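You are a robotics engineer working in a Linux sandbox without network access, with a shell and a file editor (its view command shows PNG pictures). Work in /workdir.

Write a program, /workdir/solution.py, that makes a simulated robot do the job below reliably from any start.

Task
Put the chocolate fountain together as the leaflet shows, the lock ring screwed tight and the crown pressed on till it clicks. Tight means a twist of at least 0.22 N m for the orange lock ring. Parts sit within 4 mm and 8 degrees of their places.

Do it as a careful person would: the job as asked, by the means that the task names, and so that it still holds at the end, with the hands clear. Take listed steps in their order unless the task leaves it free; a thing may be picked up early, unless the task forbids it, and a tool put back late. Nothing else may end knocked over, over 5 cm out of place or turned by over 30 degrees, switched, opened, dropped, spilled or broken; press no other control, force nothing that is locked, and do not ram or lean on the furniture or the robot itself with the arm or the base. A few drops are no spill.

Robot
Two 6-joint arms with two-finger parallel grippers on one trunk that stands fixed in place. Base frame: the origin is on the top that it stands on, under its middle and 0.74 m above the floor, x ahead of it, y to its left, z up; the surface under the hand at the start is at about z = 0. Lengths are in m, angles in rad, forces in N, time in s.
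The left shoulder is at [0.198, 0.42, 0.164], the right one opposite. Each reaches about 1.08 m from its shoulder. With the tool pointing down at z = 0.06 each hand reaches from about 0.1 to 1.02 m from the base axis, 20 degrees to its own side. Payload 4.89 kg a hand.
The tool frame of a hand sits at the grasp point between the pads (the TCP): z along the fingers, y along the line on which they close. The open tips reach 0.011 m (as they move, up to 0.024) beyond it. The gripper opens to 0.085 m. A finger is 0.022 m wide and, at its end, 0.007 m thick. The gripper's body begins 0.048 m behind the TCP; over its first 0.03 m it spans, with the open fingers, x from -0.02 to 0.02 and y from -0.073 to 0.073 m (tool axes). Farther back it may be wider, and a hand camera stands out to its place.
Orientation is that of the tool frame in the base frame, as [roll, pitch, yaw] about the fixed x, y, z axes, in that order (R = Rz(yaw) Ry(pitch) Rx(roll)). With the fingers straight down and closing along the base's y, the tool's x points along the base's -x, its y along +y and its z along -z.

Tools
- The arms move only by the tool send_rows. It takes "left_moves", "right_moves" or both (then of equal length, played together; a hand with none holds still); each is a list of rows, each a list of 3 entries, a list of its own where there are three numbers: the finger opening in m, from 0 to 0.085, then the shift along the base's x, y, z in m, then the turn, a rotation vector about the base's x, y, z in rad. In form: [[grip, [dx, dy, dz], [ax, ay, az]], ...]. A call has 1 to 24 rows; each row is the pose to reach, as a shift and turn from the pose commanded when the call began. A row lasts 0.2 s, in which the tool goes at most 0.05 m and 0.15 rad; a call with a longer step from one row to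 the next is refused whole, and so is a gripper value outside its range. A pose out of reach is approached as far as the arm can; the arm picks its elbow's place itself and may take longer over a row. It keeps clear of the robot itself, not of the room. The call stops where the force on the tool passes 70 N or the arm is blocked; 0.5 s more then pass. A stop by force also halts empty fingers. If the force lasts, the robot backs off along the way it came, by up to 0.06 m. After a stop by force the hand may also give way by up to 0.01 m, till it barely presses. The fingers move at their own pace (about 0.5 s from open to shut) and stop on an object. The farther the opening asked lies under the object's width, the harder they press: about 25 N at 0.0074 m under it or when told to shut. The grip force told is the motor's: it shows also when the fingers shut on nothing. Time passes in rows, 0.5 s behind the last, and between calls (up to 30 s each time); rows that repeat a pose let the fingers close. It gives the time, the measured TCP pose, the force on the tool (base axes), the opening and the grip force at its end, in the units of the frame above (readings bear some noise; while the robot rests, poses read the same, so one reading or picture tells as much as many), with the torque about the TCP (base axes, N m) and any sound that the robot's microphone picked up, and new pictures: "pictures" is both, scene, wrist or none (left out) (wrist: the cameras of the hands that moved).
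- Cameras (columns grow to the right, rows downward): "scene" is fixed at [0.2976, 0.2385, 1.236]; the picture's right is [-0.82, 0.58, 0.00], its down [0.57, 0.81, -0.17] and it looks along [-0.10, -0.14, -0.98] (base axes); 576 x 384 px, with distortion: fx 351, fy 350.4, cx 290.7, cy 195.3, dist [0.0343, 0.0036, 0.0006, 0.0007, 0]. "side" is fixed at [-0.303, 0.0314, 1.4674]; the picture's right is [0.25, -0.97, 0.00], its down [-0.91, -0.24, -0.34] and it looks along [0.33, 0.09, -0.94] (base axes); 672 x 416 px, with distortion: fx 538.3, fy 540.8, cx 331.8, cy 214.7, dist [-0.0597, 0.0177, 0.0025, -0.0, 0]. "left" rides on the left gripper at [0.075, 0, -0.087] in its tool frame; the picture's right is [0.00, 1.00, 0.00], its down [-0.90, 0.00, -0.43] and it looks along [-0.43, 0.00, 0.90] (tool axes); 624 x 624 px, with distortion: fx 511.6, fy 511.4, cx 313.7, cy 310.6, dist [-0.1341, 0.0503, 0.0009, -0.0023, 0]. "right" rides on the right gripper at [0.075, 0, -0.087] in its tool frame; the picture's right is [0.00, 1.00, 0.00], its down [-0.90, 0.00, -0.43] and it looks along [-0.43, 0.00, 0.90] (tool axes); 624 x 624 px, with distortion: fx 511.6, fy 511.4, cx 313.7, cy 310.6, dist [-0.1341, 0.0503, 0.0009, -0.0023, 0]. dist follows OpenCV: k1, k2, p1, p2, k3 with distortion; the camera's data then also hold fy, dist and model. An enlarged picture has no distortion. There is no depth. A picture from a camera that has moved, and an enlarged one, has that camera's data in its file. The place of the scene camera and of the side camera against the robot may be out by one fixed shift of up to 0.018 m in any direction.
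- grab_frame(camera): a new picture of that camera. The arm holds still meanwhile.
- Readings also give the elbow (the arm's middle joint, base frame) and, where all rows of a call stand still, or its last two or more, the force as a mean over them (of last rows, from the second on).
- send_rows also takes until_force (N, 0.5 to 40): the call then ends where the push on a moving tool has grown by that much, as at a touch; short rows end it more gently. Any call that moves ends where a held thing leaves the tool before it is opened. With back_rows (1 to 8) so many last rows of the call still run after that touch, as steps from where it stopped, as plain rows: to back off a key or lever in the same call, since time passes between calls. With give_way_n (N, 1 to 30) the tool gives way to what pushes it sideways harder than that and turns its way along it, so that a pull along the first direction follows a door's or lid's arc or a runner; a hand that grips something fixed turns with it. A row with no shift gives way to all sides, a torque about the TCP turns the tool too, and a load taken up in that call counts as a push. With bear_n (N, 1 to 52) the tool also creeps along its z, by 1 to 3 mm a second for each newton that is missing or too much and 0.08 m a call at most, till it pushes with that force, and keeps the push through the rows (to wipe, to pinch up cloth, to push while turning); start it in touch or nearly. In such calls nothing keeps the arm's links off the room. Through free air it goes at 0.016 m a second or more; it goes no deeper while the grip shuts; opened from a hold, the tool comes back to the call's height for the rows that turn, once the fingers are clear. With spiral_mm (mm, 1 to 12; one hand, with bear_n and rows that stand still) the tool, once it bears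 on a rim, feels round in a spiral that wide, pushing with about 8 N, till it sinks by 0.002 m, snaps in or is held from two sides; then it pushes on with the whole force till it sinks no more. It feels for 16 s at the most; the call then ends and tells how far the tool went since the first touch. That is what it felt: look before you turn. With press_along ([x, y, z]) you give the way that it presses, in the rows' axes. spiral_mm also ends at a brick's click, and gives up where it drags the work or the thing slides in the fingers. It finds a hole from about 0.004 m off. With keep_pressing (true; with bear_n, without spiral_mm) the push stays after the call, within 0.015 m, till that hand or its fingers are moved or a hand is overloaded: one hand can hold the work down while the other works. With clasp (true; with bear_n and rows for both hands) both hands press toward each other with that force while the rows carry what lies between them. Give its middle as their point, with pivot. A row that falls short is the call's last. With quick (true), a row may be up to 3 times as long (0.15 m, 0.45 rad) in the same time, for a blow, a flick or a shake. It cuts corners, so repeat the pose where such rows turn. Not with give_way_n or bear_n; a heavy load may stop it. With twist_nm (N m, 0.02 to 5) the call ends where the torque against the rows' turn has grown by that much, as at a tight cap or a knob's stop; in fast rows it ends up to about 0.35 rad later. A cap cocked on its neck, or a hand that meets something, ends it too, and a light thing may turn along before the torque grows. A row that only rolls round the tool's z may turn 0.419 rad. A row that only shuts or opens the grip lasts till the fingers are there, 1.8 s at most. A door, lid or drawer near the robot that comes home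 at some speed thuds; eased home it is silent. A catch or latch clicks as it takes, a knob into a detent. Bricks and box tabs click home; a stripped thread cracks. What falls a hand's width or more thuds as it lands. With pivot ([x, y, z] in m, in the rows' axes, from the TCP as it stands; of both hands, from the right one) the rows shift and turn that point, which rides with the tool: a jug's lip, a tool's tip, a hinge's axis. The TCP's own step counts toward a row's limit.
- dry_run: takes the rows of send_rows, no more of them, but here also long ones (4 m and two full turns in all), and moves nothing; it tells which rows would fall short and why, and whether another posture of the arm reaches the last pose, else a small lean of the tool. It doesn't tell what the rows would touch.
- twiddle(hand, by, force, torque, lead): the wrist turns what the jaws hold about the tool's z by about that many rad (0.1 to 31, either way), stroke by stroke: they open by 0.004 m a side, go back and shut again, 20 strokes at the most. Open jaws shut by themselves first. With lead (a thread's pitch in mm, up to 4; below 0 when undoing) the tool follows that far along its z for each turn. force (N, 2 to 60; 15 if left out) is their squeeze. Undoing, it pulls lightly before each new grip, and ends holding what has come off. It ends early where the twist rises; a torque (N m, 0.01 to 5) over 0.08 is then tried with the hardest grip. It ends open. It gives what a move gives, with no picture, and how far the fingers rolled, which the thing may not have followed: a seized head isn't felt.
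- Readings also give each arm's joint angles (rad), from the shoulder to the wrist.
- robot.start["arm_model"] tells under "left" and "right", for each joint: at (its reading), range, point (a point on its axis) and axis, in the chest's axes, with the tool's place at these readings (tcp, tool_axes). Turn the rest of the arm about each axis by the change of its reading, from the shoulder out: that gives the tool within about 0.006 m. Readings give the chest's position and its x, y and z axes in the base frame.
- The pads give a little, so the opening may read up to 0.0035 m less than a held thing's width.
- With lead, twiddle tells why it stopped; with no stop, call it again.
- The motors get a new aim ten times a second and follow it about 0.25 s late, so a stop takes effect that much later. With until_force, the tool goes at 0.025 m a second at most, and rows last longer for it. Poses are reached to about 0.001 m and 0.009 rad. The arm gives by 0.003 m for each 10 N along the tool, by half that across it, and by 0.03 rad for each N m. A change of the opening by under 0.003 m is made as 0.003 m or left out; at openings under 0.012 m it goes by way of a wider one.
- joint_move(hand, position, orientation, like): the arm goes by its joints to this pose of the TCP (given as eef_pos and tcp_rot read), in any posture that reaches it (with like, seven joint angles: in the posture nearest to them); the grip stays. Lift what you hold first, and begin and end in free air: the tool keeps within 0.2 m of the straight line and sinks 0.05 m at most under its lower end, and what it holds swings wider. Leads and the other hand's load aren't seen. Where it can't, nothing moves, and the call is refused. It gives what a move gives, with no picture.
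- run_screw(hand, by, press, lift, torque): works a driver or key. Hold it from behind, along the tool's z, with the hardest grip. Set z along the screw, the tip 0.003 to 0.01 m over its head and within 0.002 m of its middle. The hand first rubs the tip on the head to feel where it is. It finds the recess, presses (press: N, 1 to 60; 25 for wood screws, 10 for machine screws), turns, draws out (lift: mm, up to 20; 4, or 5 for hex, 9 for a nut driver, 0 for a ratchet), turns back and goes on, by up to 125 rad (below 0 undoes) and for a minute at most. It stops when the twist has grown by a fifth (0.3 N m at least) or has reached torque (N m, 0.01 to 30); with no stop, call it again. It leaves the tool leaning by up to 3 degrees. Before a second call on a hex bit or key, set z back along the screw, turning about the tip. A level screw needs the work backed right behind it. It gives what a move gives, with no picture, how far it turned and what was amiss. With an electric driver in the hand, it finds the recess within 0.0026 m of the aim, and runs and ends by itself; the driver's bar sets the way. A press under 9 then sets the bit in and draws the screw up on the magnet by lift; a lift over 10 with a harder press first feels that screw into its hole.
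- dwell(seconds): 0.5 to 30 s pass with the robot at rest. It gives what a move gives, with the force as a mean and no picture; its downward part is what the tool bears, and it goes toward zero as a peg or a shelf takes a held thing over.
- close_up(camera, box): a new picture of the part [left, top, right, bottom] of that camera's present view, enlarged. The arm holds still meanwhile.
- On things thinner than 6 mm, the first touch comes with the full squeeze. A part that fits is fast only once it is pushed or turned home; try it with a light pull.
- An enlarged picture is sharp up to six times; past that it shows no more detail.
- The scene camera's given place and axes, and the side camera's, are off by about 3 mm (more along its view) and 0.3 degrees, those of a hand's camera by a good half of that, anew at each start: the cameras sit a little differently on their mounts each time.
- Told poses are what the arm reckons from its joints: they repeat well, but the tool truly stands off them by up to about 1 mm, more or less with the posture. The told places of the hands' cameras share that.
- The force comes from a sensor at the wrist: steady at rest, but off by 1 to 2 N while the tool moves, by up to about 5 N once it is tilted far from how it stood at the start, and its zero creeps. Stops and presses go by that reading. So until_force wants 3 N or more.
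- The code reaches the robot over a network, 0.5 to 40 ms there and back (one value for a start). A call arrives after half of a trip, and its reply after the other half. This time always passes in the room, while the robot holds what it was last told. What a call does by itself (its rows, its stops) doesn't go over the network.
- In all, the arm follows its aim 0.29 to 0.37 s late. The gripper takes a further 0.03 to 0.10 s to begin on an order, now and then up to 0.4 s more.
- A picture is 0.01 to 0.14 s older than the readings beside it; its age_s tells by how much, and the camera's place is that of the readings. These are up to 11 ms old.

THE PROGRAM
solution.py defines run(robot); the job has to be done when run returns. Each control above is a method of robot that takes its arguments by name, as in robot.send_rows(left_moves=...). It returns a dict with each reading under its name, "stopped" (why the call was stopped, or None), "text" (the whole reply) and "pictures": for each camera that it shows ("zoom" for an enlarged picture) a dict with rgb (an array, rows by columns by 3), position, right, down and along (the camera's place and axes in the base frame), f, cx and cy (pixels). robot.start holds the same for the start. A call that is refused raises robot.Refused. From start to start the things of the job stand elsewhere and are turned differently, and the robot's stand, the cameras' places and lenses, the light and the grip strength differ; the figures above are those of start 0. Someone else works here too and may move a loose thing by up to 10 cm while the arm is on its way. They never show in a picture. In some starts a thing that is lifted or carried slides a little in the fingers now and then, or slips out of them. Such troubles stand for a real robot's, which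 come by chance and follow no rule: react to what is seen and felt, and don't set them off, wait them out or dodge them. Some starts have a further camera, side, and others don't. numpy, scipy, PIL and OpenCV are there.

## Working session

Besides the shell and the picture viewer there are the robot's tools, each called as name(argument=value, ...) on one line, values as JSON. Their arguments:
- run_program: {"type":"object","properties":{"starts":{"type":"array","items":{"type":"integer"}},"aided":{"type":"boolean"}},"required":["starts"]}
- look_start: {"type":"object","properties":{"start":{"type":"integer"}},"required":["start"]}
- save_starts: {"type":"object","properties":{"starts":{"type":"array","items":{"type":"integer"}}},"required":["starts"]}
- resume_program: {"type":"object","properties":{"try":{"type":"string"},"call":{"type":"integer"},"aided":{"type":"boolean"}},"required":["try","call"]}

Start 0 reads:
time: 0.0
left_eef_pos: [0.1942, 0.7747, 0.2825]
left_tcp_rot: [-3.14, -0.002, -3.14]
left_ft_force: [0.0, 0.0, 0.0]
left_moment: [0.0, 0.0, 0.0]
left_grip_width: 0.0853
left_grip_force: 0.0
left_joint angles: [-1.571, -0.323, 0.0, 2.002, 1.677, 1.573, -1.569]
left_elbow: [0.0668, 0.285, 0.5671]
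right_eef_pos: [0.5611, -0.0033, 0.3168]
right_tcp_rot: [-3.141, 0.002, -3.141]
right_ft_force: [0.0, 0.0, 0.0]
right_moment: [0.0, 0.0, 0.0]
right_grip_width: 0.0853
right_grip_force: 0.0
right_joint angles: [0.487, 0.349, 0.0, 1.232, 1.583, 1.571, 0.487]
right_elbow: [0.185, -0.346, 0.5631]
chest position: [0.0, 0.0001, 0.1641]
chest axes: [[1.0, 0.0, 0.0], [0.0, 1.0, 0.0], [0.0, 0.0, 1.0]]
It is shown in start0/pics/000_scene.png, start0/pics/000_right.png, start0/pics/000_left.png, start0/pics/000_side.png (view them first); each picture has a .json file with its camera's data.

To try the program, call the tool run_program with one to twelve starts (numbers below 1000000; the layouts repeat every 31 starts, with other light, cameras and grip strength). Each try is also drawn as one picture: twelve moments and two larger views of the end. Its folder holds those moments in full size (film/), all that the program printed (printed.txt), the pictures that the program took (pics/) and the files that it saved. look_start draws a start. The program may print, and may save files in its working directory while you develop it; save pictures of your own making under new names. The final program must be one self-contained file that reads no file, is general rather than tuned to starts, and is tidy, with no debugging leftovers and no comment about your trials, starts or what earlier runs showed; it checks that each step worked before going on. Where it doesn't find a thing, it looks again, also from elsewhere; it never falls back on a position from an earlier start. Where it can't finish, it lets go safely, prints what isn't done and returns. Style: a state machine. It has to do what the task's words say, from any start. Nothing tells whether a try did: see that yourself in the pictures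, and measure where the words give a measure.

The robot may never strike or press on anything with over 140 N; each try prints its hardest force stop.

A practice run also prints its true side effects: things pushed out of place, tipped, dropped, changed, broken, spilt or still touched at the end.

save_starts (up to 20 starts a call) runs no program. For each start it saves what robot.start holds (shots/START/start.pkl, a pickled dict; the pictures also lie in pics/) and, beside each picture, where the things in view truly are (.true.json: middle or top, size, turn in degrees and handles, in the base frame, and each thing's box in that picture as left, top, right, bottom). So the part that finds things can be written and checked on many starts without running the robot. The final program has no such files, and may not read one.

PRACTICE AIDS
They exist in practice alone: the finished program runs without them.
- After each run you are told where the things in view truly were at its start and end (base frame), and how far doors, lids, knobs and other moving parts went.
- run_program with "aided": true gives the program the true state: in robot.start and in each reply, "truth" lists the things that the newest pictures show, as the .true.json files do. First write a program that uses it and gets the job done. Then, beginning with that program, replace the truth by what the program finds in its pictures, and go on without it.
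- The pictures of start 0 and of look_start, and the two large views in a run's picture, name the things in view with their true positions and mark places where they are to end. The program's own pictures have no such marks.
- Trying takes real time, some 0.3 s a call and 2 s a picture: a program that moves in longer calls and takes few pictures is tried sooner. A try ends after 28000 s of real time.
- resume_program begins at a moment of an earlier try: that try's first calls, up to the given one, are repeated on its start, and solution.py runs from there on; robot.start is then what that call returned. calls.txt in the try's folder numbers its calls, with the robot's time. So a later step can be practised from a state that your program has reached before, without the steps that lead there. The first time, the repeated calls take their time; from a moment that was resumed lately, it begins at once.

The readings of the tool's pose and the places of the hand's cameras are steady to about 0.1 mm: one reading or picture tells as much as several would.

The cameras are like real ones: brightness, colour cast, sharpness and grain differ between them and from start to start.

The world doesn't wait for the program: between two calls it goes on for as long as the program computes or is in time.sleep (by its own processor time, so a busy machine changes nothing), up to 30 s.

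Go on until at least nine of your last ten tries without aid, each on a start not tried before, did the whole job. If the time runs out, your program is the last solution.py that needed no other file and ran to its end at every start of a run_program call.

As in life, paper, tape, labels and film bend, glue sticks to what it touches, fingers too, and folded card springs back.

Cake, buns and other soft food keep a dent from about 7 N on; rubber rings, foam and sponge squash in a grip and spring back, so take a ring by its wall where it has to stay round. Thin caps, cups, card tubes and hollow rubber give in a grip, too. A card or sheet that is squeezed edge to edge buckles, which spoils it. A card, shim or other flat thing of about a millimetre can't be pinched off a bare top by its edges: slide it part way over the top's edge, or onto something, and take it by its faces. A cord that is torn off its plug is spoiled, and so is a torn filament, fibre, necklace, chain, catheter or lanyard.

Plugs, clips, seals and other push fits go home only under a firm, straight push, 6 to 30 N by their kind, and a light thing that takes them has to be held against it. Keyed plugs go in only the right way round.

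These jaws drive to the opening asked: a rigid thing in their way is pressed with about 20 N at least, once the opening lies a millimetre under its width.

```bash
cd /workdir; ls -laR . | head -50; cat start0/pics/*.json; nproc; free -g; python3 -V
```

```text
.:
total 16
drwxr-xr-x  4 agent agent 4096 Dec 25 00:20 .
drwxr-xr-x 22 root  root  4096 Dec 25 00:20 ..
drwxr-xr-x  2 agent agent 4096 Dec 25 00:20 pics
drwxr-xr-x  3 agent agent 4096 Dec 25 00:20 start0

./pics:
total 8
drwxr-xr-x 2 agent agent 4096 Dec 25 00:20 .
drwxr-xr-x 4 agent agent 4096 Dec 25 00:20 ..

./start0:
total 12
drwxr-xr-x 3 agent agent 4096 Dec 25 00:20 .
drwxr-xr-x 4 agent agent 4096 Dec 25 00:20 ..
drwxr-xr-x 2 agent agent 4096 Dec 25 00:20 pics

./start0/pics:
total 1652
drwxr-xr-x 2 agent agent   4096 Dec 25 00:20 .
drwxr-xr-x 3 agent agent   4096 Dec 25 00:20 ..
-rw-r--r-- 1 agent agent    276 Jan  1  1970 000_left.json
-rw-r--r-- 1 agent agent 511236 Jan  1  1970 000_left.png
-rw-r--r-- 1 agent agent    277 Jan  1  1970 000_right.json
-rw-r--r-- 1 agent agent 440411 Jan  1  1970 000_right.png
-rw-r--r-- 1 agent agent    273 Jan  1  1970 000_scene.json
-rw-r--r-- 1 agent agent 339552 Jan  1  1970 000_scene.png
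-rw-r--r-- 1 agent agent    274 Jan  1  1970 000_side.json
-rw-r--r-- 1 agent agent 369343 Jan  1  1970 000_side.png
{"position": [0.1191, 0.7753, 0.3717], "right": [-0.0003, 1.0, -0.0023], "down": [0.9035, 0.0012, 0.4286], "along": [0.4286, -0.0019, -0.9035], "f": 511.6, "cx": 313.7, "cy": 310.6, "fy": 511.4, "dist": [-0.1341, 0.0503, 0.0009, -0.0023, 0], "model": "radial", "age_s": 0.019}{"position": [0.4868, -0.0029, 0.4038], "right": [0.0009, 1.0, -0.0005], "down": [0.9025, -0.0006, 0.4307], "along": [0.4307, -0.0008, -0.9025], "f": 511.6, "cx": 313.7, "cy": 310.6, "fy": 511.4, "dist": [-0.1341, 0.0503, 0.0009, -0.0023, 0], "model": "radial", "age_s": 0.026}{"position": [0.2976, 0.2385, 1.236], "right": [-0.8178, 0.5756, 0.0], "down": [0.5669, 0.8055, -0.1727], "along": [-0.0994, -0.1412, -0.985], "f": 351.0, "cx": 290.7, "cy": 195.3, "fy": 350.4, "dist": [0.0343, 0.0036, 0.0006, 0.0007, 0], "model": "radial", "age_s": 0.096}{"position": [-0.303, 0.0314, 1.4674], "right": [0.2542, -0.9671, 0.0], "down": [-0.9089, -0.2389, -0.3417], "along": [0.3305, 0.0869, -0.9398], "f": 538.3, "cx": 331.8, "cy": 214.7, "fy": 540.8, "dist": [-0.0597, 0.0177, 0.0025, -0.0, 0], "model": "radial", "age_s": 0.074}2
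               total        used        free      shared  buff/cache   available
Mem:               3           0           3           0           0           3
Swap:              0           0           0
Python 3.13.15
```

View /workdir/start0/pics/000_scene.png

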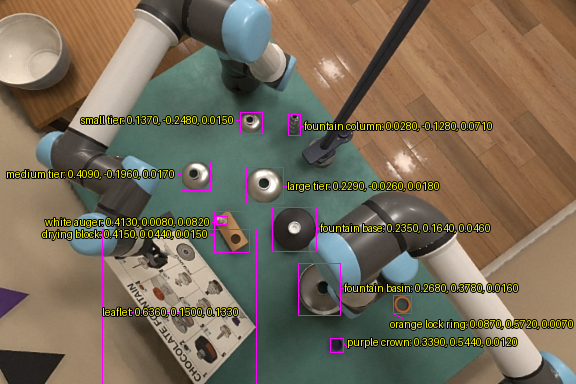

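View /workdir/start0/pics/000_right.png

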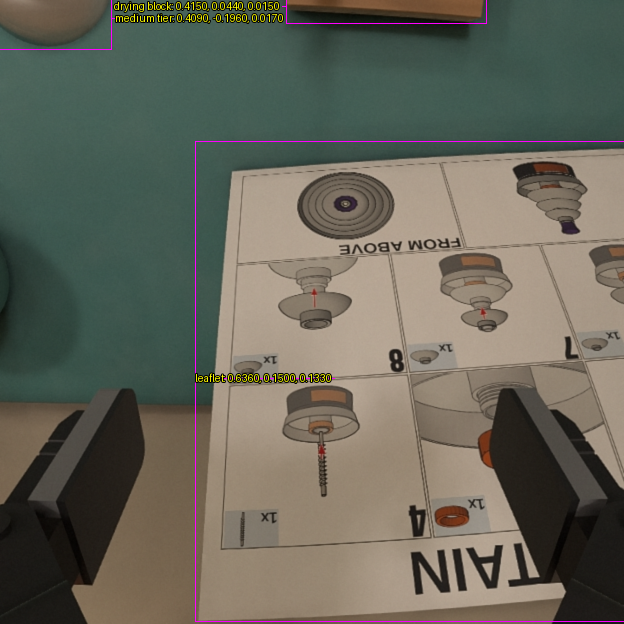

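View /workdir/start0/pics/000_left.png

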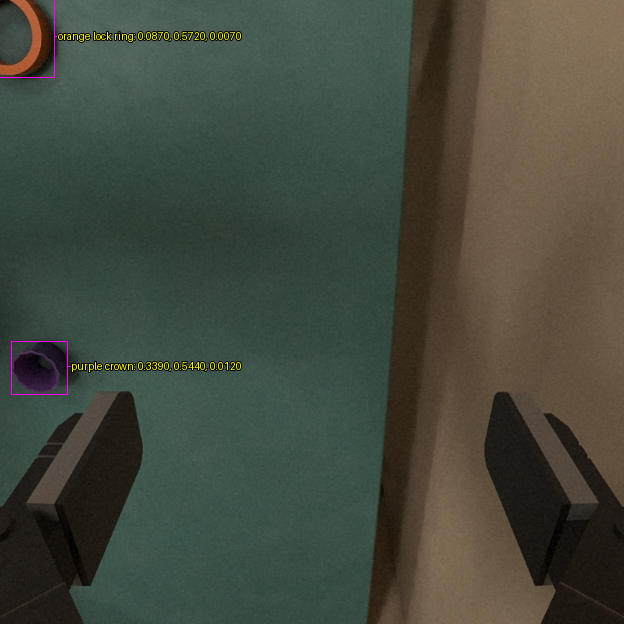

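View /workdir/start0/pics/000_side.png

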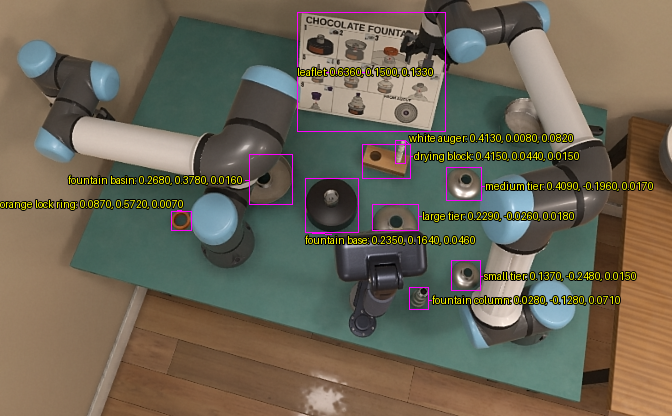

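save_starts(starts=[0,1,2,3,4,5,6,7,8,9,10,11,12,13,14,15])

```text
shots/0: start.pkl, pics/000_scene.true.json, pics/000_right.true.json, pics/000_left.true.json, pics/000_side.true.json
shots/1: start.pkl, pics/000_scene.true.json, pics/000_right.true.json, pics/000_left.true.json, pics/000_side.true.json
shots/2: start.pkl, pics/000_scene.true.json, pics/000_right.true.json, pics/000_left.true.json, pics/000_side.true.json
shots/3: start.pkl, pics/000_scene.true.json, pics/000_right.true.json, pics/000_left.true.json, pics/000_side.true.json
shots/4: start.pkl, pics/000_scene.true.json, pics/000_right.true.json, pics/000_left.true.json, pics/000_side.true.json
shots/5: start.pkl, pics/000_scene.true.json, pics/000_right.true.json, pics/000_left.true.json, pics/000_side.true.json
shots/6: start.pkl, pics/000_scene.true.json, pics/000_right.true.json, pics/000_left.true.json, pics/000_side.true.json
shots/7: start.pkl, pics/000_scene.true.json, pics/000_right.true.json, pics/000_left.true.json, pics/000_side.true.json
shots/8: start.pkl, pics/000_scene.true.json, pics/000_right.true.json, pics/000_left.true.json, pics/000_side.true.json
shots/9: start.pkl, pics/000_scene.true.json, pics/000_right.true.json, pics/000_left.true.json, pics/000_side.true.json
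shots/10: start.pkl, pics/000_scene.true.json, pics/000_right.true.json, pics/000_left.true.json, pics/000_side.true.json
shots/11: start.pkl, pics/000_scene.true.json, pics/000_right.true.json, pics/000_left.true.json, pics/000_side.true.json
shots/12: start.pkl, pics/000_scene.true.json, pics/000_right.true.json, pics/000_left.true.json, pics/000_side.true.json
shots/13: start.pkl, pics/000_scene.true.json, pics/000_right.true.json, pics/000_left.true.json, pics/000_side.true.json
shots/14: start.pkl, pics/000_scene.true.json, pics/000_right.true.json, pics/000_left.true.json, pics/000_side.true.json
shots/15: start.pkl, pics/000_scene.true.json, pics/000_right.true.json, pics/000_left.true.json, pics/000_side.true.json
```

```bash
cd /workdir; ls shots/0 shots/0/pics; cat shots/0/pics/000_scene.true.json; echo; python3 -c "
import pickle
d=pickle.load(open('shots/0/start.pkl','rb'))
for k,v in d.items():
    if k=='pictures':
        for c,p in v.items(): print(c,{a:(b if a!='rgb' else b.shape) for a,b in p.items()})
    else: print(k,':',v)
"; pip list 2>/dev/null
```

```text
shots/0:
pics
start.pkl

shots/0/pics:
000_left.json
000_left.png
000_left.true.json
000_right.json
000_right.png
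000_right.true.json
000_scene.json
000_scene.png
000_scene.true.json
000_side.json
000_side.png
000_side.true.json
{"time_s": 0.0, "things": [{"name": "fountain base", "centre": [0.235, 0.164, 0.046], "size": [0.15, 0.15, 0.092], "yaw": -180.0, "tilt": 0, "foot_top_z": [0.0, 0.092], "box": [272, 207, 316, 251]}, {"name": "fountain basin", "centre": [0.268, 0.378, 0.016], "size": [0.17, 0.17, 0.031], "yaw": 175.0, "tilt": 0, "foot_top_z": [0.0, 0.031], "box": [298, 263, 340, 315]}, {"name": "white auger", "centre": [0.413, 0.008, 0.082], "size": [0.016, 0.016, 0.151], "yaw": -92.0, "tilt": 0, "foot_top_z": [0.006, 0.157], "box": [216, 216, 227, 224]}, {"name": "fountain column", "centre": [0.028, -0.128, 0.071], "size": [0.042, 0.042, 0.142], "yaw": -30.0, "tilt": 0, "foot_top_z": [0.0, 0.142], "box": [288, 114, 300, 135]}, {"name": "large tier", "centre": [0.229, -0.026, 0.018], "size": [0.132, 0.132, 0.036], "yaw": -128.0, "tilt": 0, "foot_top_z": [0.0, 0.036], "box": [246, 167, 283, 203]}, {"name": "medium tier", "centre": [0.409, -0.196, 0.017], "size": [0.106, 0.106, 0.033], "yaw": 70.0, "tilt": 0, "foot_top_z": [0.0, 0.033], "box": [181, 161, 210, 190]}, {"name": "small tier", "centre": [0.137, -0.248, 0.015], "size": [0.082, 0.082, 0.03], "yaw": 88.0, "tilt": 0, "foot_top_z": [0.0, 0.03], "box": [240, 112, 262, 133]}, {"name": "orange lock ring", "centre": [0.087, 0.572, 0.007], "size": [0.054, 0.054, 0.014], "yaw": 134.0, "tilt": 0, "foot_top_z": [0.0, 0.014], "box": [393, 295, 411, 313]}, {"name": "purple crown", "centre": [0.339, 0.544, 0.012], "size": [0.042, 0.042, 0.024], "yaw": -138.0, "tilt": 0, "foot_top_z": [0.0, 0.024], "box": [330, 338, 343, 352]}, {"name": "leaflet", "centre": [0.636, 0.15, 0.133], "size": [0.42, 0.193, 0.265], "yaw": -86.0, "tilt": 0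, "foot_top_z": [0.0, 0.265], "box": [102, 229, 256, 391]}, {"name": "drying block", "centre": [0.415, 0.044, 0.015], "size": [0.13, 0.06, 0.03], "yaw": -92.0, "tilt": 0, "foot_top_z": [0.0, 0.03], "box": [214, 211, 249, 252]}]}
stopped : None
text : time: 0.0
left_eef_pos: [0.1942, 0.7747, 0.2825]
left_tcp_rot: [-3.14, -0.002, -3.14]
left_ft_force: [0.0, 0.0, 0.0]
left_moment: [0.0, 0.0, 0.0]
left_grip_width: 0.0853
left_grip_force: 0.0
left_joint angles: [-1.571, -0.323, 0.0, 2.002, 1.677, 1.573, -1.569]
left_elbow: [0.0668, 0.285, 0.5671]
right_eef_pos: [0.5611, -0.0033, 0.3168]
right_tcp_rot: [-3.141, 0.002, -3.141]
right_ft_force: [0.0, 0.0, 0.0]
right_moment: [0.0, 0.0, 0.0]
right_grip_width: 0.0853
right_grip_force: 0.0
right_joint angles: [0.487, 0.349, 0.0, 1.232, 1.583, 1.571, 0.487]
right_elbow: [0.185, -0.346, 0.5631]
chest position: [0.0, 0.0001, 0.1641]
chest axes: [[1.0, 0.0, 0.0], [0.0, 1.0, 0.0], [0.0, 0.0, 1.0]]
time : 0.0
left_eef_pos : [0.1942, 0.7747, 0.2825]
left_tcp_rot : [-3.14, -0.002, -3.14]
left_ft_force : [0.0, 0.0, 0.0]
left_moment : [0.0, 0.0, 0.0]
left_grip_width : 0.0853
left_grip_force : 0.0
left_joint angles : [-1.571, -0.323, 0.0, 2.002, 1.677, 1.573, -1.569]
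left_elbow : [0.0668, 0.285, 0.5671]
right_eef_pos : [0.5611, -0.0033, 0.3168]
right_tcp_rot : [-3.141, 0.002, -3.141]
right_ft_force : [0.0, 0.0, 0.0]
right_moment : [0.0, 0.0, 0.0]
right_grip_width : 0.0853
right_grip_force : 0.0
right_joint angles : [0.487, 0.349, 0.0, 1.232, 1.583, 1.571, 0.487]
right_elbow : [0.185, -0.346, 0.5631]
chest position : [0.0, 0.0001, 0.1641]
chest axes : [[1.0, 0.0, 0.0], [0.0, 1.0, 0.0], [0.0, 0.0, 1.0]]
scene {'position': array([0.2976, 0.2385, 1.236 ]), 'right': array([-0.8178,  0.5756,  0.    ]), 'down': array([ 0.5669,  0.8055, -0.1727]), 'along': array([-0.0994, -0.1412, -0.985 ]), 'f': 351.0, 'cx': 290.7, 'cy': 195.3, 'fy': 350.4, 'dist': array([0.0343, 0.0036, 0.0006, 0.0007, 0.    ]), 'model': 'radial', 'age_s': 0.096, 'rgb': (384, 576, 3)}
right {'position': array([ 0.4868, -0.0029,  0.4038]), 'right': array([ 9.e-04,  1.e+00, -5.e-04]), 'down': array([ 9.025e-01, -6.000e-04,  4.307e-01]), 'along': array([ 4.307e-01, -8.000e-04, -9.025e-01]), 'f': 511.6, 'cx': 313.7, 'cy': 310.6, 'fy': 511.4, 'dist': array([-0.1341,  0.0503,  0.0009, -0.0023,  0.    ]), 'model': 'radial', 'age_s': 0.026, 'rgb': (624, 624, 3)}
left {'position': array([0.1191, 0.7753, 0.3717]), 'right': array([-3.0e-04,  1.0e+00, -2.3e-03]), 'down': array([0.9035, 0.0012, 0.4286]), 'along': array([ 0.4286, -0.0019, -0.9035]), 'f': 511.6, 'cx': 313.7, 'cy': 310.6, 'fy': 511.4, 'dist': array([-0.1341,  0.0503,  0.0009, -0.0023,  0.    ]), 'model': 'radial', 'age_s': 0.019, 'rgb': (624, 624, 3)}
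side {'position': array([-0.303 ,  0.0314,  1.4674]), 'right': array([ 0.2542, -0.9671,  0.    ]), 'down': array([-0.9089, -0.2389, -0.3417]), 'along': array([ 0.3305,  0.0869, -0.9398]), 'f': 538.3, 'cx': 331.8, 'cy': 214.7, 'fy': 540.8, 'dist': array([-0.0597,  0.0177,  0.0025, -0.    ,  0.    ]), 'model': 'radial', 'age_s': 0.074, 'rgb': (416, 672, 3)}
arm_model : {'left': {'at': [-1.5701, -0.32219, 0.0, 2.00137, 1.67796, 1.57202, -1.56888], 'range': [[-2.96706, 2.96706], [-1.65806, 1.95477], [0.0, 0.0], [0.03491, 2.86234], [-1.15192, 4.76475], [-2.96706, 2.96706], [-3.05433, 3.05433]], 'point': [[0.06, 0.42, 0.0], [0.198, 0.4199, 0.0], [0.198, 0.4199, 0.0], [0.0669, 0.2854, 0.4032], [0.0672, 0.6751, 0.3608], [0.1942, 0.675, 0.3608], [0.1941, 0.7749, 0.2606]], 'axis': [[0.0, 0.0, -1.0], [-1.0, 0.0007, 0.0], [0.0, 0.0, 0.0], [-1.0, 0.0007, 0.0], [1.0, -0.0007, 0.0], [0.0007, 1.0, -0.0013], [0.0013, 0.0013, 1.0]], 'slides': [False, False, False, False, False, False, False], 'tcp': [0.194, 0.7747, 0.1186], 'tool_axes': [[-1.0, -0.0012, 0.0013], [-0.0012, 1.0, -0.0013], [-0.0013, -0.0013, -1.0]]}, 'right': {'at': [0.48677, 0.34959, 0.0, 1.2329, 1.58371, 1.57097, 0.48642], 'range': [[-2.96706, 2.96706], [-1.65806, 1.95477], [0.0, 0.0], [0.03491, 2.86234], [-1.15192, 4.76475], [-2.96706, 2.96706], [-3.05433, 3.05433]], 'point': [[0.06, -0.42, 0.0], [-0.0045, -0.298, 0.0], [-0.0045, -0.298, 0.0], [0.1854, -0.3457, 0.3993], [0.5319, -0.1624, 0.3947], [0.4725, -0.0501, 0.3947], [0.561, -0.0033, 0.2948]], 'axis': [[0.0, 0.0, 1.0], [-0.4677, 0.8839, 0.0], [0.0, 0.0, 0.0], [-0.4677, 0.8839, 0.0], [0.4677, -0.8839, 0.0], [-0.8839, -0.4677, -0.0012], [0.0011, 0.0005, -1.0]], 'slides': [False, False, False, False, False, False, False], 'tcp': [0.5611, -0.0032, 0.1528], 'tool_axes':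 [[-1.0, -0.0002, -0.0011], [-0.0002, 1.0, 0.0005], [0.0011, 0.0005, -1.0]]}}
```

save_starts(starts=[16,17,18,19,20,21,22,23,24,25,26,27,28,29,30])

```text
shots/16: start.pkl, pics/000_scene.true.json, pics/000_right.true.json, pics/000_left.true.json, pics/000_side.true.json
shots/17: start.pkl, pics/000_scene.true.json, pics/000_right.true.json, pics/000_left.true.json, pics/000_side.true.json
shots/18: start.pkl, pics/000_scene.true.json, pics/000_right.true.json, pics/000_left.true.json, pics/000_side.true.json
shots/19: start.pkl, pics/000_scene.true.json, pics/000_right.true.json, pics/000_left.true.json, pics/000_side.true.json
shots/20: start.pkl, pics/000_scene.true.json, pics/000_right.true.json, pics/000_left.true.json, pics/000_side.true.json
shots/21: start.pkl, pics/000_scene.true.json, pics/000_right.true.json, pics/000_left.true.json, pics/000_side.true.json
shots/22: start.pkl, pics/000_scene.true.json, pics/000_right.true.json, pics/000_left.true.json, pics/000_side.true.json
shots/23: start.pkl, pics/000_scene.true.json, pics/000_right.true.json, pics/000_left.true.json, pics/000_side.true.json
shots/24: start.pkl, pics/000_scene.true.json, pics/000_right.true.json, pics/000_left.true.json, pics/000_side.true.json
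shots/25: start.pkl, pics/000_scene.true.json, pics/000_right.true.json, pics/000_left.true.json, pics/000_side.true.json
shots/26: start.pkl, pics/000_scene.true.json, pics/000_right.true.json, pics/000_left.true.json, pics/000_side.true.json
shots/27: start.pkl, pics/000_scene.true.json, pics/000_right.true.json, pics/000_left.true.json, pics/000_side.true.json
shots/28: start.pkl, pics/000_scene.true.json, pics/000_right.true.json, pics/000_left.true.json, pics/000_side.true.json
shots/29: start.pkl, pics/000_scene.true.json, pics/000_right.true.json, pics/000_left.true.json, pics/000_side.true.json
shots/30: start.pkl, pics/000_scene.true.json, pics/000_right.true.json, pics/000_left.true.json, pics/000_side.true.json
```

```bash
cd /workdir; cat > show_truth.py <<'E'
import pickle,json,glob,sys,os
import numpy as np
for s in sorted(map(int,os.listdir('shots'))):
    d=pickle.load(open(f'shots/{s}/start.pkl','rb'))
    T={}
    for f in glob.glob(f'shots/{s}/pics/*.true.json'):
        for t in json.load(open(f))['things']: T[t['name']]=t
    print('=====',s,list(d['pictures']),'L',d['left_eef_pos'],d['left_tcp_rot'],'R',d['right_eef_pos'],d['right_tcp_rot'],d['chest position'], d['arm_model']['left']['point'][0], d['arm_model']['right']['point'][0])
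    p=d['pictures']['scene']; print('  scene',p['position'],p['along'],p['f'],p['rgb'].shape)
    for n,t in T.items(): print('   ',n,t['centre'],t['size'],t['yaw'],t['tilt'],t['foot_top_z'],{k:v for k,v in t.items() if k not in('name','centre','size','yaw','tilt','foot_top_z','box')})
E
python3 show_truth.py | head -130
```

```text
===== 0 ['scene', 'right', 'left', 'side'] L [0.1942, 0.7747, 0.2825] [-3.14, -0.002, -3.14] R [0.5611, -0.0033, 0.3168] [-3.141, 0.002, -3.141] [0.0, 0.0001, 0.1641] [0.06, 0.42, 0.0] [0.06, -0.42, 0.0]
  scene [0.2976 0.2385 1.236 ] [-0.0994 -0.1412 -0.985 ] 351.0 (384, 576, 3)
    fountain base [0.235, 0.164, 0.046] [0.15, 0.15, 0.092] -180.0 0 [0.0, 0.092] {}
    fountain basin [0.268, 0.378, 0.016] [0.17, 0.17, 0.031] 175.0 0 [0.0, 0.031] {}
    white auger [0.413, 0.008, 0.082] [0.016, 0.016, 0.151] -92.0 0 [0.006, 0.157] {}
    fountain column [0.028, -0.128, 0.071] [0.042, 0.042, 0.142] -30.0 0 [0.0, 0.142] {}
    large tier [0.229, -0.026, 0.018] [0.132, 0.132, 0.036] -128.0 0 [0.0, 0.036] {}
    medium tier [0.409, -0.196, 0.017] [0.106, 0.106, 0.033] 70.0 0 [0.0, 0.033] {}
    small tier [0.137, -0.248, 0.015] [0.082, 0.082, 0.03] 88.0 0 [0.0, 0.03] {}
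    orange lock ring [0.087, 0.572, 0.007] [0.054, 0.054, 0.014] 134.0 0 [0.0, 0.014] {}
    purple crown [0.339, 0.544, 0.012] [0.042, 0.042, 0.024] -138.0 0 [0.0, 0.024] {}
    leaflet [0.636, 0.15, 0.133] [0.42, 0.193, 0.265] -86.0 0 [0.0, 0.265] {}
    drying block [0.415, 0.044, 0.015] [0.13, 0.06, 0.03] -92.0 0 [0.0, 0.03] {}
===== 1 ['scene', 'right', 'left', 'side'] L [0.512, 0.2305, 0.3407] [3.141, 0.0, -3.14] R [0.6063, -0.3044, 0.3053] [3.141, 0.0, 3.14] [-0.0002, 0.0, 0.164] [0.06, 0.42, 0.0] [0.06, -0.42, 0.0]
  scene [ 0.3708 -0.8422  0.5245] [-0.1568  0.8608 -0.4842] 376.0 (384, 576, 3)
    fountain base [0.238, 0.095, 0.046] [0.15, 0.15, 0.092] 60.0 0 [0.0, 0.092] {}
    fountain basin [0.344, 0.343, 0.016] [0.17, 0.17, 0.031] 153.0 0 [0.0, 0.031] {}
    white auger [0.479, -0.062, 0.082] [0.016, 0.016, 0.151] -86.0 0 [0.006, 0.157] {}
    fountain column [0.259, -0.238, 0.071] [0.042, 0.042, 0.142] 139.0 0 [0.0, 0.142] {}
    large tier [0.213, -0.122, 0.018] [0.132, 0.132, 0.036] -91.0 0 [0.0, 0.036] {}
    medium tier [0.365, -0.346, 0.017] [0.106, 0.106, 0.033] 174.0 0 [0.0, 0.033] {}
    small tier [0.062, -0.275, 0.015] [0.082, 0.082, 0.03] -16.0 0 [0.0, 0.03] {}
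    orange lock ring [0.198, 0.55, 0.007] [0.054, 0.054, 0.014] 44.0 0 [0.0, 0.014] {}
    purple crown [0.078, 0.235, 0.012] [0.042, 0.042, 0.024] 20.0 0 [0.0, 0.024] {}
    milk pan [0.63, -0.46, 0.049] [0.288, 0.145, 0.098] -90.0 0 [0.0, 0.098] {'handles': [[0.634, -0.545, 0.076]]}
    leaflet [0.643, 0.143, 0.133] [0.42, 0.193, 0.265] -95.0 0 [0.0, 0.265] {}
    drying block [0.476, -0.026, 0.015] [0.13, 0.06, 0.03] -86.0 0 [0.0, 0.03] {}
===== 2 ['scene', 'right', 'left', 'side'] L [0.5342, 0.1723, 0.3616] [-3.141, 0.0, 3.141] R [0.6383, -0.3066, 0.2713] [3.141, 0.0, -3.14] [0.0001, 0.0001, 0.1639] [0.06, 0.42, 0.0] [0.06, -0.42, 0.0]
  scene [ 0.1005 -1.205   0.5322] [ 0.1947  0.9251 -0.326 ] 518.2 (384, 576, 3)
    fountain base [0.283, 0.055, 0.046] [0.15, 0.15, 0.092] -95.0 0 [0.0, 0.092] {}
    fountain basin [0.053, 0.217, 0.016] [0.17, 0.17, 0.031] 127.0 0 [0.0, 0.031] {}
    white auger [0.388, -0.153, 0.082] [0.016, 0.016, 0.151] -98.0 0 [0.006, 0.157] {}
    fountain column [0.399, 0.235, 0.071] [0.042, 0.042, 0.142] 121.0 0 [0.0, 0.142] {}
    large tier [0.233, -0.141, 0.018] [0.132, 0.132, 0.036] -94.0 0 [0.0, 0.036] {}
    medium tier [0.458, -0.318, 0.017] [0.106, 0.106, 0.033] -31.0 0 [0.0, 0.033] {}
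    small tier [0.253, -0.344, 0.015] [0.082, 0.082, 0.03] 18.0 0 [0.0, 0.03] {}
    orange lock ring [0.327, 0.351, 0.007] [0.054, 0.054, 0.014] -168.0 0 [0.0, 0.014] {}
    purple crown [0.389, 0.549, 0.012] [0.042, 0.042, 0.024] 147.0 0 [0.0, 0.024] {}
    milk pan [0.63, -0.46, 0.049] [0.288, 0.145, 0.098] -90.0 0 [0.0, 0.098] {'handles': [[0.634, -0.545, 0.076]]}
    leaflet [0.588, 0.14, 0.133] [0.42, 0.193, 0.265] -79.0 0 [0.0, 0.265] {}
    drying block [0.393, -0.118, 0.015] [0.13, 0.06, 0.03] -98.0 0 [0.0, 0.03] {}
===== 3 ['scene', 'right', 'left', 'side'] L [0.3868, -0.0424, 0.3657] [-3.14, 0.0, 3.141] R [0.5148, -0.6094, 0.292] [-3.141, 0.002, -3.141] [0.0, 0.0001, 0.164] [0.06, 0.42, 0.0] [0.06, -0.42, 0.0]
  scene [ 0.6497 -0.1711  1.1277] [-0.3465 -0.0852 -0.9342] 439.4 (384, 576, 3)
    fountain base [0.314, -0.042, 0.046] [0.15, 0.15, 0.092] -52.0 0 [0.0, 0.092] {}
    fountain basin [0.111, 0.209, 0.016] [0.17, 0.17, 0.031] 57.0 0 [0.0, 0.031] {}
    white auger [0.439, -0.349, 0.082] [0.016, 0.016, 0.151] -95.0 0 [0.006, 0.157] {}
    fountain column [0.11, -0.187, 0.071] [0.042, 0.042, 0.142] 61.0 0 [0.0, 0.142] {}
    large tier [0.303, -0.285, 0.018] [0.132, 0.132, 0.036] -170.0 0 [0.0, 0.036] {}
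    medium tier [0.409, -0.497, 0.017] [0.106, 0.106, 0.033] 110.0 0 [0.0, 0.033] {}
    small tier [0.224, -0.477, 0.015] [0.082, 0.082, 0.03] -60.0 0 [0.0, 0.03] {}
    orange lock ring [0.415, 0.243, 0.007] [0.054, 0.054, 0.014] -85.0 0 [0.0, 0.014] {}
    purple crown [0.465, -0.069, 0.012] [0.042, 0.042, 0.024] 6.0 0 [0.0, 0.024] {}
    milk pan [0.68, -0.61, 0.049] [0.288, 0.145, 0.098] -90.0 0 [0.0, 0.098] {'handles': [[0.684, -0.695, 0.076]]}
    leaflet [0.665, -0.021, 0.133] [0.42, 0.193, 0.265] -82.0 0 [0.0, 0.265] {}
    drying block [0.443, -0.314, 0.015] [0.13, 0.06, 0.03] -95.0 0 [0.0, 0.03] {}
===== 4 ['scene', 'right', 'left', 'side'] L [0.5516, 0.0993, 0.2872] [3.14, 0.0, -3.142] R [0.5684, -0.399, 0.3639] [-3.14, 0.0, -3.14] [-0.0002, -0.0001, 0.164] [0.06, 0.42, 0.0] [0.06, -0.42, 0.0]
  scene [ 0.0375 -0.1365  1.1492] [ 1.533e-01 -2.000e-04 -9.882e-01] 323.1 (384, 576, 3)
    fountain base [0.284, 0.05, 0.046] [0.15, 0.15, 0.092] -56.0 0 [0.0, 0.092] {}
    fountain basin [0.288, 0.27, 0.016] [0.17, 0.17, 0.031] -174.0 0 [0.0, 0.031] {}
    white auger [0.414, -0.244, 0.082] [0.016, 0.016, 0.151] -83.0 0 [0.006, 0.157] {}
    fountain column [0.463, -0.337, 0.071] [0.042, 0.042, 0.142] 141.0 0 [0.0, 0.142] {}
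    large tier [0.273, -0.225, 0.018] [0.132, 0.132, 0.036] 101.0 0 [0.0, 0.036] {}
    medium tier [0.362, -0.46, 0.017] [0.106, 0.106, 0.033] 128.0 0 [0.0, 0.033] {}
    small tier [0.06, -0.205, 0.015] [0.082, 0.082, 0.03] 125.0 0 [0.0, 0.03] {}
    orange lock ring [0.074, 0.2, 0.007] [0.054, 0.054, 0.014] 36.0 0 [0.0, 0.014] {}
    purple crown [0.489, 0.231, 0.012] [0.042, 0.042, 0.024] 29.0 0 [0.0, 0.024] {}
    leaflet [0.587, -0.066, 0.133] [0.42, 0.193, 0.265] -83.0 0 [0.0, 0.265] {}
    milk pan [0.63, -0.56, 0.049] [0.288, 0.145, 0.098] -90.0 0 [0.0, 0.098] {'handles': [[0.634, -0.645, 0.076]]}
    drying block [0.41, -0.209, 0.015] [0.13, 0.06, 0.03] -83.0 0 [0.0, 0.03] {}
===== 5 ['scene', 'right', 'left', 'side'] L [0.5606, 0.0221, 0.3576] [-3.141, 0.0, 3.141] R [0.4761, -0.5977, 0.2704] [-3.14, 0.0, -3.14] [-0.0001, 0.0001, 0.1641] [0.06, 0.42, 0.0] [0.06, -0.42, 0.0]
  scene [ 0.6609 -1.6724  0.8725] [-0.2489  0.8589 -0.4476] 518.2 (384, 576, 3)
    fountain base [0.203, -0.004, 0.046] [0.15, 0.15, 0.092] -69.0 0 [0.0, 0.092] {}
    fountain basin [0.125, 0.221, 0.016] [0.17, 0.17, 0.031] -20.0 0 [0.0, 0.031] {}
    white auger [0.448, -0.246, 0.082] [0.016, 0.016, 0.151] -98.0 0 [0.006, 0.157] {}
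    fountain column [0.435, -0.005, 0.071] [0.042, 0.042, 0.142] 178.0 0 [0.0, 0.142] {}
    large tier [0.28, -0.188, 0.018] [0.132, 0.132, 0.036] 1.0 0 [0.0, 0.036] {}
    medium tier [0.41, -0.369, 0.017] [0.106, 0.106, 0.033] 136.0 0 [0.0, 0.033] {}
    small tier [0.228, -0.404, 0.015] [0.082, 0.082, 0.03] -175.0 0 [0.0, 0.03] {}
    orange lock ring [0.446, 0.278, 0.007] [0.054, 0.054, 0.014] -11.0 0 [0.0, 0.014] {}
    purple crown [0.438, 0.074, 0.012] [0.042, 0.042, 0.024] 86.0 0 [0.0, 0.024] {}
    milk pan [0.63, -0.56, 0.049] [0.288, 0.145, 0.098] -90.0 0 [0.0, 0.098] {'handles': [[0.634, -0.645, 0.076]]}
    leaflet [0.638, -0.086, 0.133] [0.42, 0.193, 0.265] -88.0 0 [0.0, 0.265] {}
    drying block [0.453, -0.21, 0.015] [0.13, 0.06, 0.03] -98.0 0 [0.0, 0.03] {}
===== 6 ['scene', 'right', 'left', 'side'] L [0.6059, 0.4948, 0.3438] [-3.14, -0.002, 3.141] R [0.5476, -0.1208, 0.2999] [3.14, 0.0, 3.141] [0.0, -0.0, 0.1642] [0.06, 0.42, 0.0] [0.06, -0.42, 0.0]
  scene [ 0.7198 -0.6017  0.4993] [-0.5001  0.7281 -0.4688] 417.1 (384, 576, 3)
    fountain base [0.355, 0.194, 0.046] [0.15, 0.15, 0.092] -103.0 0 [0.0, 0.092] {}
    fountain basin [0.355, 0.503, 0.016] [0.17, 0.17, 0.031] -137.0 0 [0.0, 0.031] {}
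    white auger [0.465, -0.087, 0.082] [0.016, 0.016, 0.151] -106.0 0 [0.006, 0.157] {}
    fountain column [0.49, -0.196, 0.071] [0.042, 0.042, 0.142] -129.0 0 [0.0, 0.142] {}
    large tier [0.252, -0.013, 0.018] [0.132, 0.132, 0.036] -62.0 0 [0.0, 0.036] {}
    medium tier [0.368, -0.231, 0.017] [0.106, 0.106, 0.033] 168.0 0 [0.0, 0.033] {}
    small tier [0.126, -0.228, 0.015] [0.082, 0.082, 0.03] -8.0 0 [0.0, 0.03] {}
    orange lock ring [0.129, 0.248, 0.007] [0.054, 0.054, 0.014] 166.0 0 [0.0, 0.014] {}
    purple crown [0.491, 0.339, 0.012] [0.042, 0.042, 0.024] -6.0 0 [0.0, 0.024] {}
    leaflet [0.657, 0.029, 0.133] [0.42, 0.193, 0.265] -96.0 0 [0.0, 0.265] {}
    drying block [0.475, -0.052, 0.015] [0.13, 0.06, 0.03] -106.0 0 [0.0, 0.03] {}
    milk pan [0.68, -0.41, 0.049] [0.288, 0.145, 0.098] -90.0 0 [0.0, 0.098] {'handles': [[0.684, -0.495, 0.076]]}
===== 7 ['scene', 'right', 'left', 'side'] L [0.5551, 0.0813, 0.3601] [-3.142, 0.0, 3.141] R [0.5427, -0.4745, 0.3043] [3.142, 0.002, 3.14] [0.0, 0.0, 0.1639] [0.06, 0.42, 0.0] [0.06, -0.42, 0.0]
  scene [ 0.5605 -0.9006  0.5061] [-0.4089  0.7801 -0.4736] 412.9 (384, 576, 3)
    fountain base [0.282, -0.031, 0.046] [0.15, 0.15, 0.092] -96.0 0 [0.0, 0.092] {}
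    fountain basin [0.233, 0.219, 0.016] [0.17, 0.17, 0.031] -149.0 0 [0.0, 0.031] {}
    white auger [0.446, -0.267, 0.082] [0.016, 0.016, 0.151] -91.0 0 [0.006, 0.157] {}
    fountain column [0.416, 0.068, 0.071] [0.042, 0.042, 0.142] -81.0 0 [0.0, 0.142] {}
    large tier [0.228, -0.209, 0.018] [0.132, 0.132, 0.036] -82.0 0 [0.0, 0.036] {}
    medium tier [0.383, -0.429, 0.017] [0.106, 0.106, 0.033] -168.0 0 [0.0, 0.033] {}
    small tier [0.188, -0.358, 0.015] [0.082, 0.082, 0.03] -40.0 0 [0.0, 0.03] {}
    orange lock ring [0.243, 0.428, 0.007] [0.054, 0.054, 0.014] 78.0 0 [0.0, 0.014] {}
    purple crown [0.433, 0.349, 0.012] [0.042, 0.042, 0.024] -105.0 0 [0.0, 0.024] {}
    milk pan [0.63, -0.56, 0.049] [0.288, 0.145, 0.098] -90.0 0 [0.0, 0.098] {'handles': [[0.634, -0.645, 0.076]]}
    leaflet [0.616, 0.008, 0.133] [0.42, 0.193, 0.265] -89.0 0 [0.0, 0.265] {}
    drying block [0.446, -0.231, 0.015] [0.13, 0.06, 0.03] -91.0 0 [0.0, 0.03] {}
===== 8 ['scene', 'right', 'left', 'side'] L [0.6382, 0.4359, 0.3287] [-3.141, 0.0, -3.14] R [0.5561, -0.072, 0.3076] [3.14, 0.0, 3.141] [-0.0001, 0.0001, 0.1641] [0.06, 0.42, 0.0] [0.06, -0.42, 0.0]
  scene [ 0.1236 -1.1302  0.6709] [ 0.0706  0.8987 -0.4328] 518.2 (384, 576, 3)
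    fountain base [0.407, 0.215, 0.046] [0.15, 0.15, 0.092] -88.0 0 [0.0, 0.092] {}
    fountain basin [0.369, 0.45, 0.016] [0.17, 0.17, 0.031] 16.0 0 [0.0, 0.031] {}
    white auger [0.404, -0.026, 0.082] [0.016, 0.016, 0.151] -97.0 0 [0.006, 0.157] {}
    fountain column [0.501, -0.088, 0.071] [0.042, 0.042, 0.142] 15.0 0 [0.0, 0.142] {}
    large tier [0.281, -0.038, 0.018] [0.132, 0.132, 0.036] 3.0 0 [0.0, 0.036] {}
    medium tier [0.382, -0.301, 0.017] [0.106, 0.106, 0.033] 133.0 0 [0.0, 0.033] {}
    small tier [0.116, -0.058, 0.015] [0.082, 0.082, 0.03] -75.0 0 [0.0, 0.03] {}
    orange lock ring [0.179, 0.486, 0.007] [0.054, 0.054, 0.014] 5.0 0 [0.0, 0.014] {}
    purple crown [0.234, 0.216, 0.012] [0.042, 0.042, 0.024] 139.0 0 [0.0, 0.024] {}
    leaflet [0.666, 0.233, 0.133] [0.42, 0.193, 0.265] -82.0 0 [0.0, 0.265] {}
    drying block [0.409, 0.01, 0.015] [0.13, 0.06, 0.03] -97.0 0 [0.0, 0.03] {}
    milk pan [0.68, -0.36, 0.049] [0.288, 0.145, 0.098] -90.0 0 [0.0, 0.098] {'handles': [[0.684, -0.445, 0.076]]}
===== 9 ['scene', 'right', 'left', 'side'] L [0.6157, 0.3006, 0.3174] [3.141, 0.0, -3.141] R [0.604, -0.2267, 0.2869] [3.141, 0.0, -3.14] [0.0002, -0.0, 0.1641] [0.06, 0.42, 0.0] [0.06, -0.42, 0.0]
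  scene [ 0.3375 -0.8344  0.4677] [-0.0862  0.9081 -0.4098] 430.3 (384, 576, 3)
    fountain base [0.326, 0.129, 0.046] [0.15, 0.15, 0.092] 153.0 0 [0.0, 0.092] {}
    fountain basin [0.266, 0.401, 0.016] [0.17, 0.17, 0.031] -147.0 0 [0.0, 0.031] {}
    white auger [0.472, -0.126, 0.082] [0.016, 0.016, 0.151] -107.0 0 [0.006, 0.157] {}Traceback (most recent call last):
  File "/workdir/show_truth.py", line 10, in <module>
    for n,t in T.items(): print('   ',n,t['centre'],t['size'],t['yaw'],t['tilt'],t['foot_top_z'],{k:v for k,v in t.items() if k not in('name','centre','size','yaw','tilt','foot_top_z','box')})
                          ~~~~~^^^^^^^^^^^^^^^^^^^^^^^^^^^^^^^^^^^^^^^^^^^^^^^^^^^^^^^^^^^^^^^^^^^^^^^^^^^^^^^^^^^^^^^^^^^^^^^^^^^^^^^^^^^^^^^^^^^^^^^^^^^^^^^^^^^^^^^^^^^^^^^^^^^^^^^^^^^^^^^^^
BrokenPipeError: [Errno 32] Broken pipe
```

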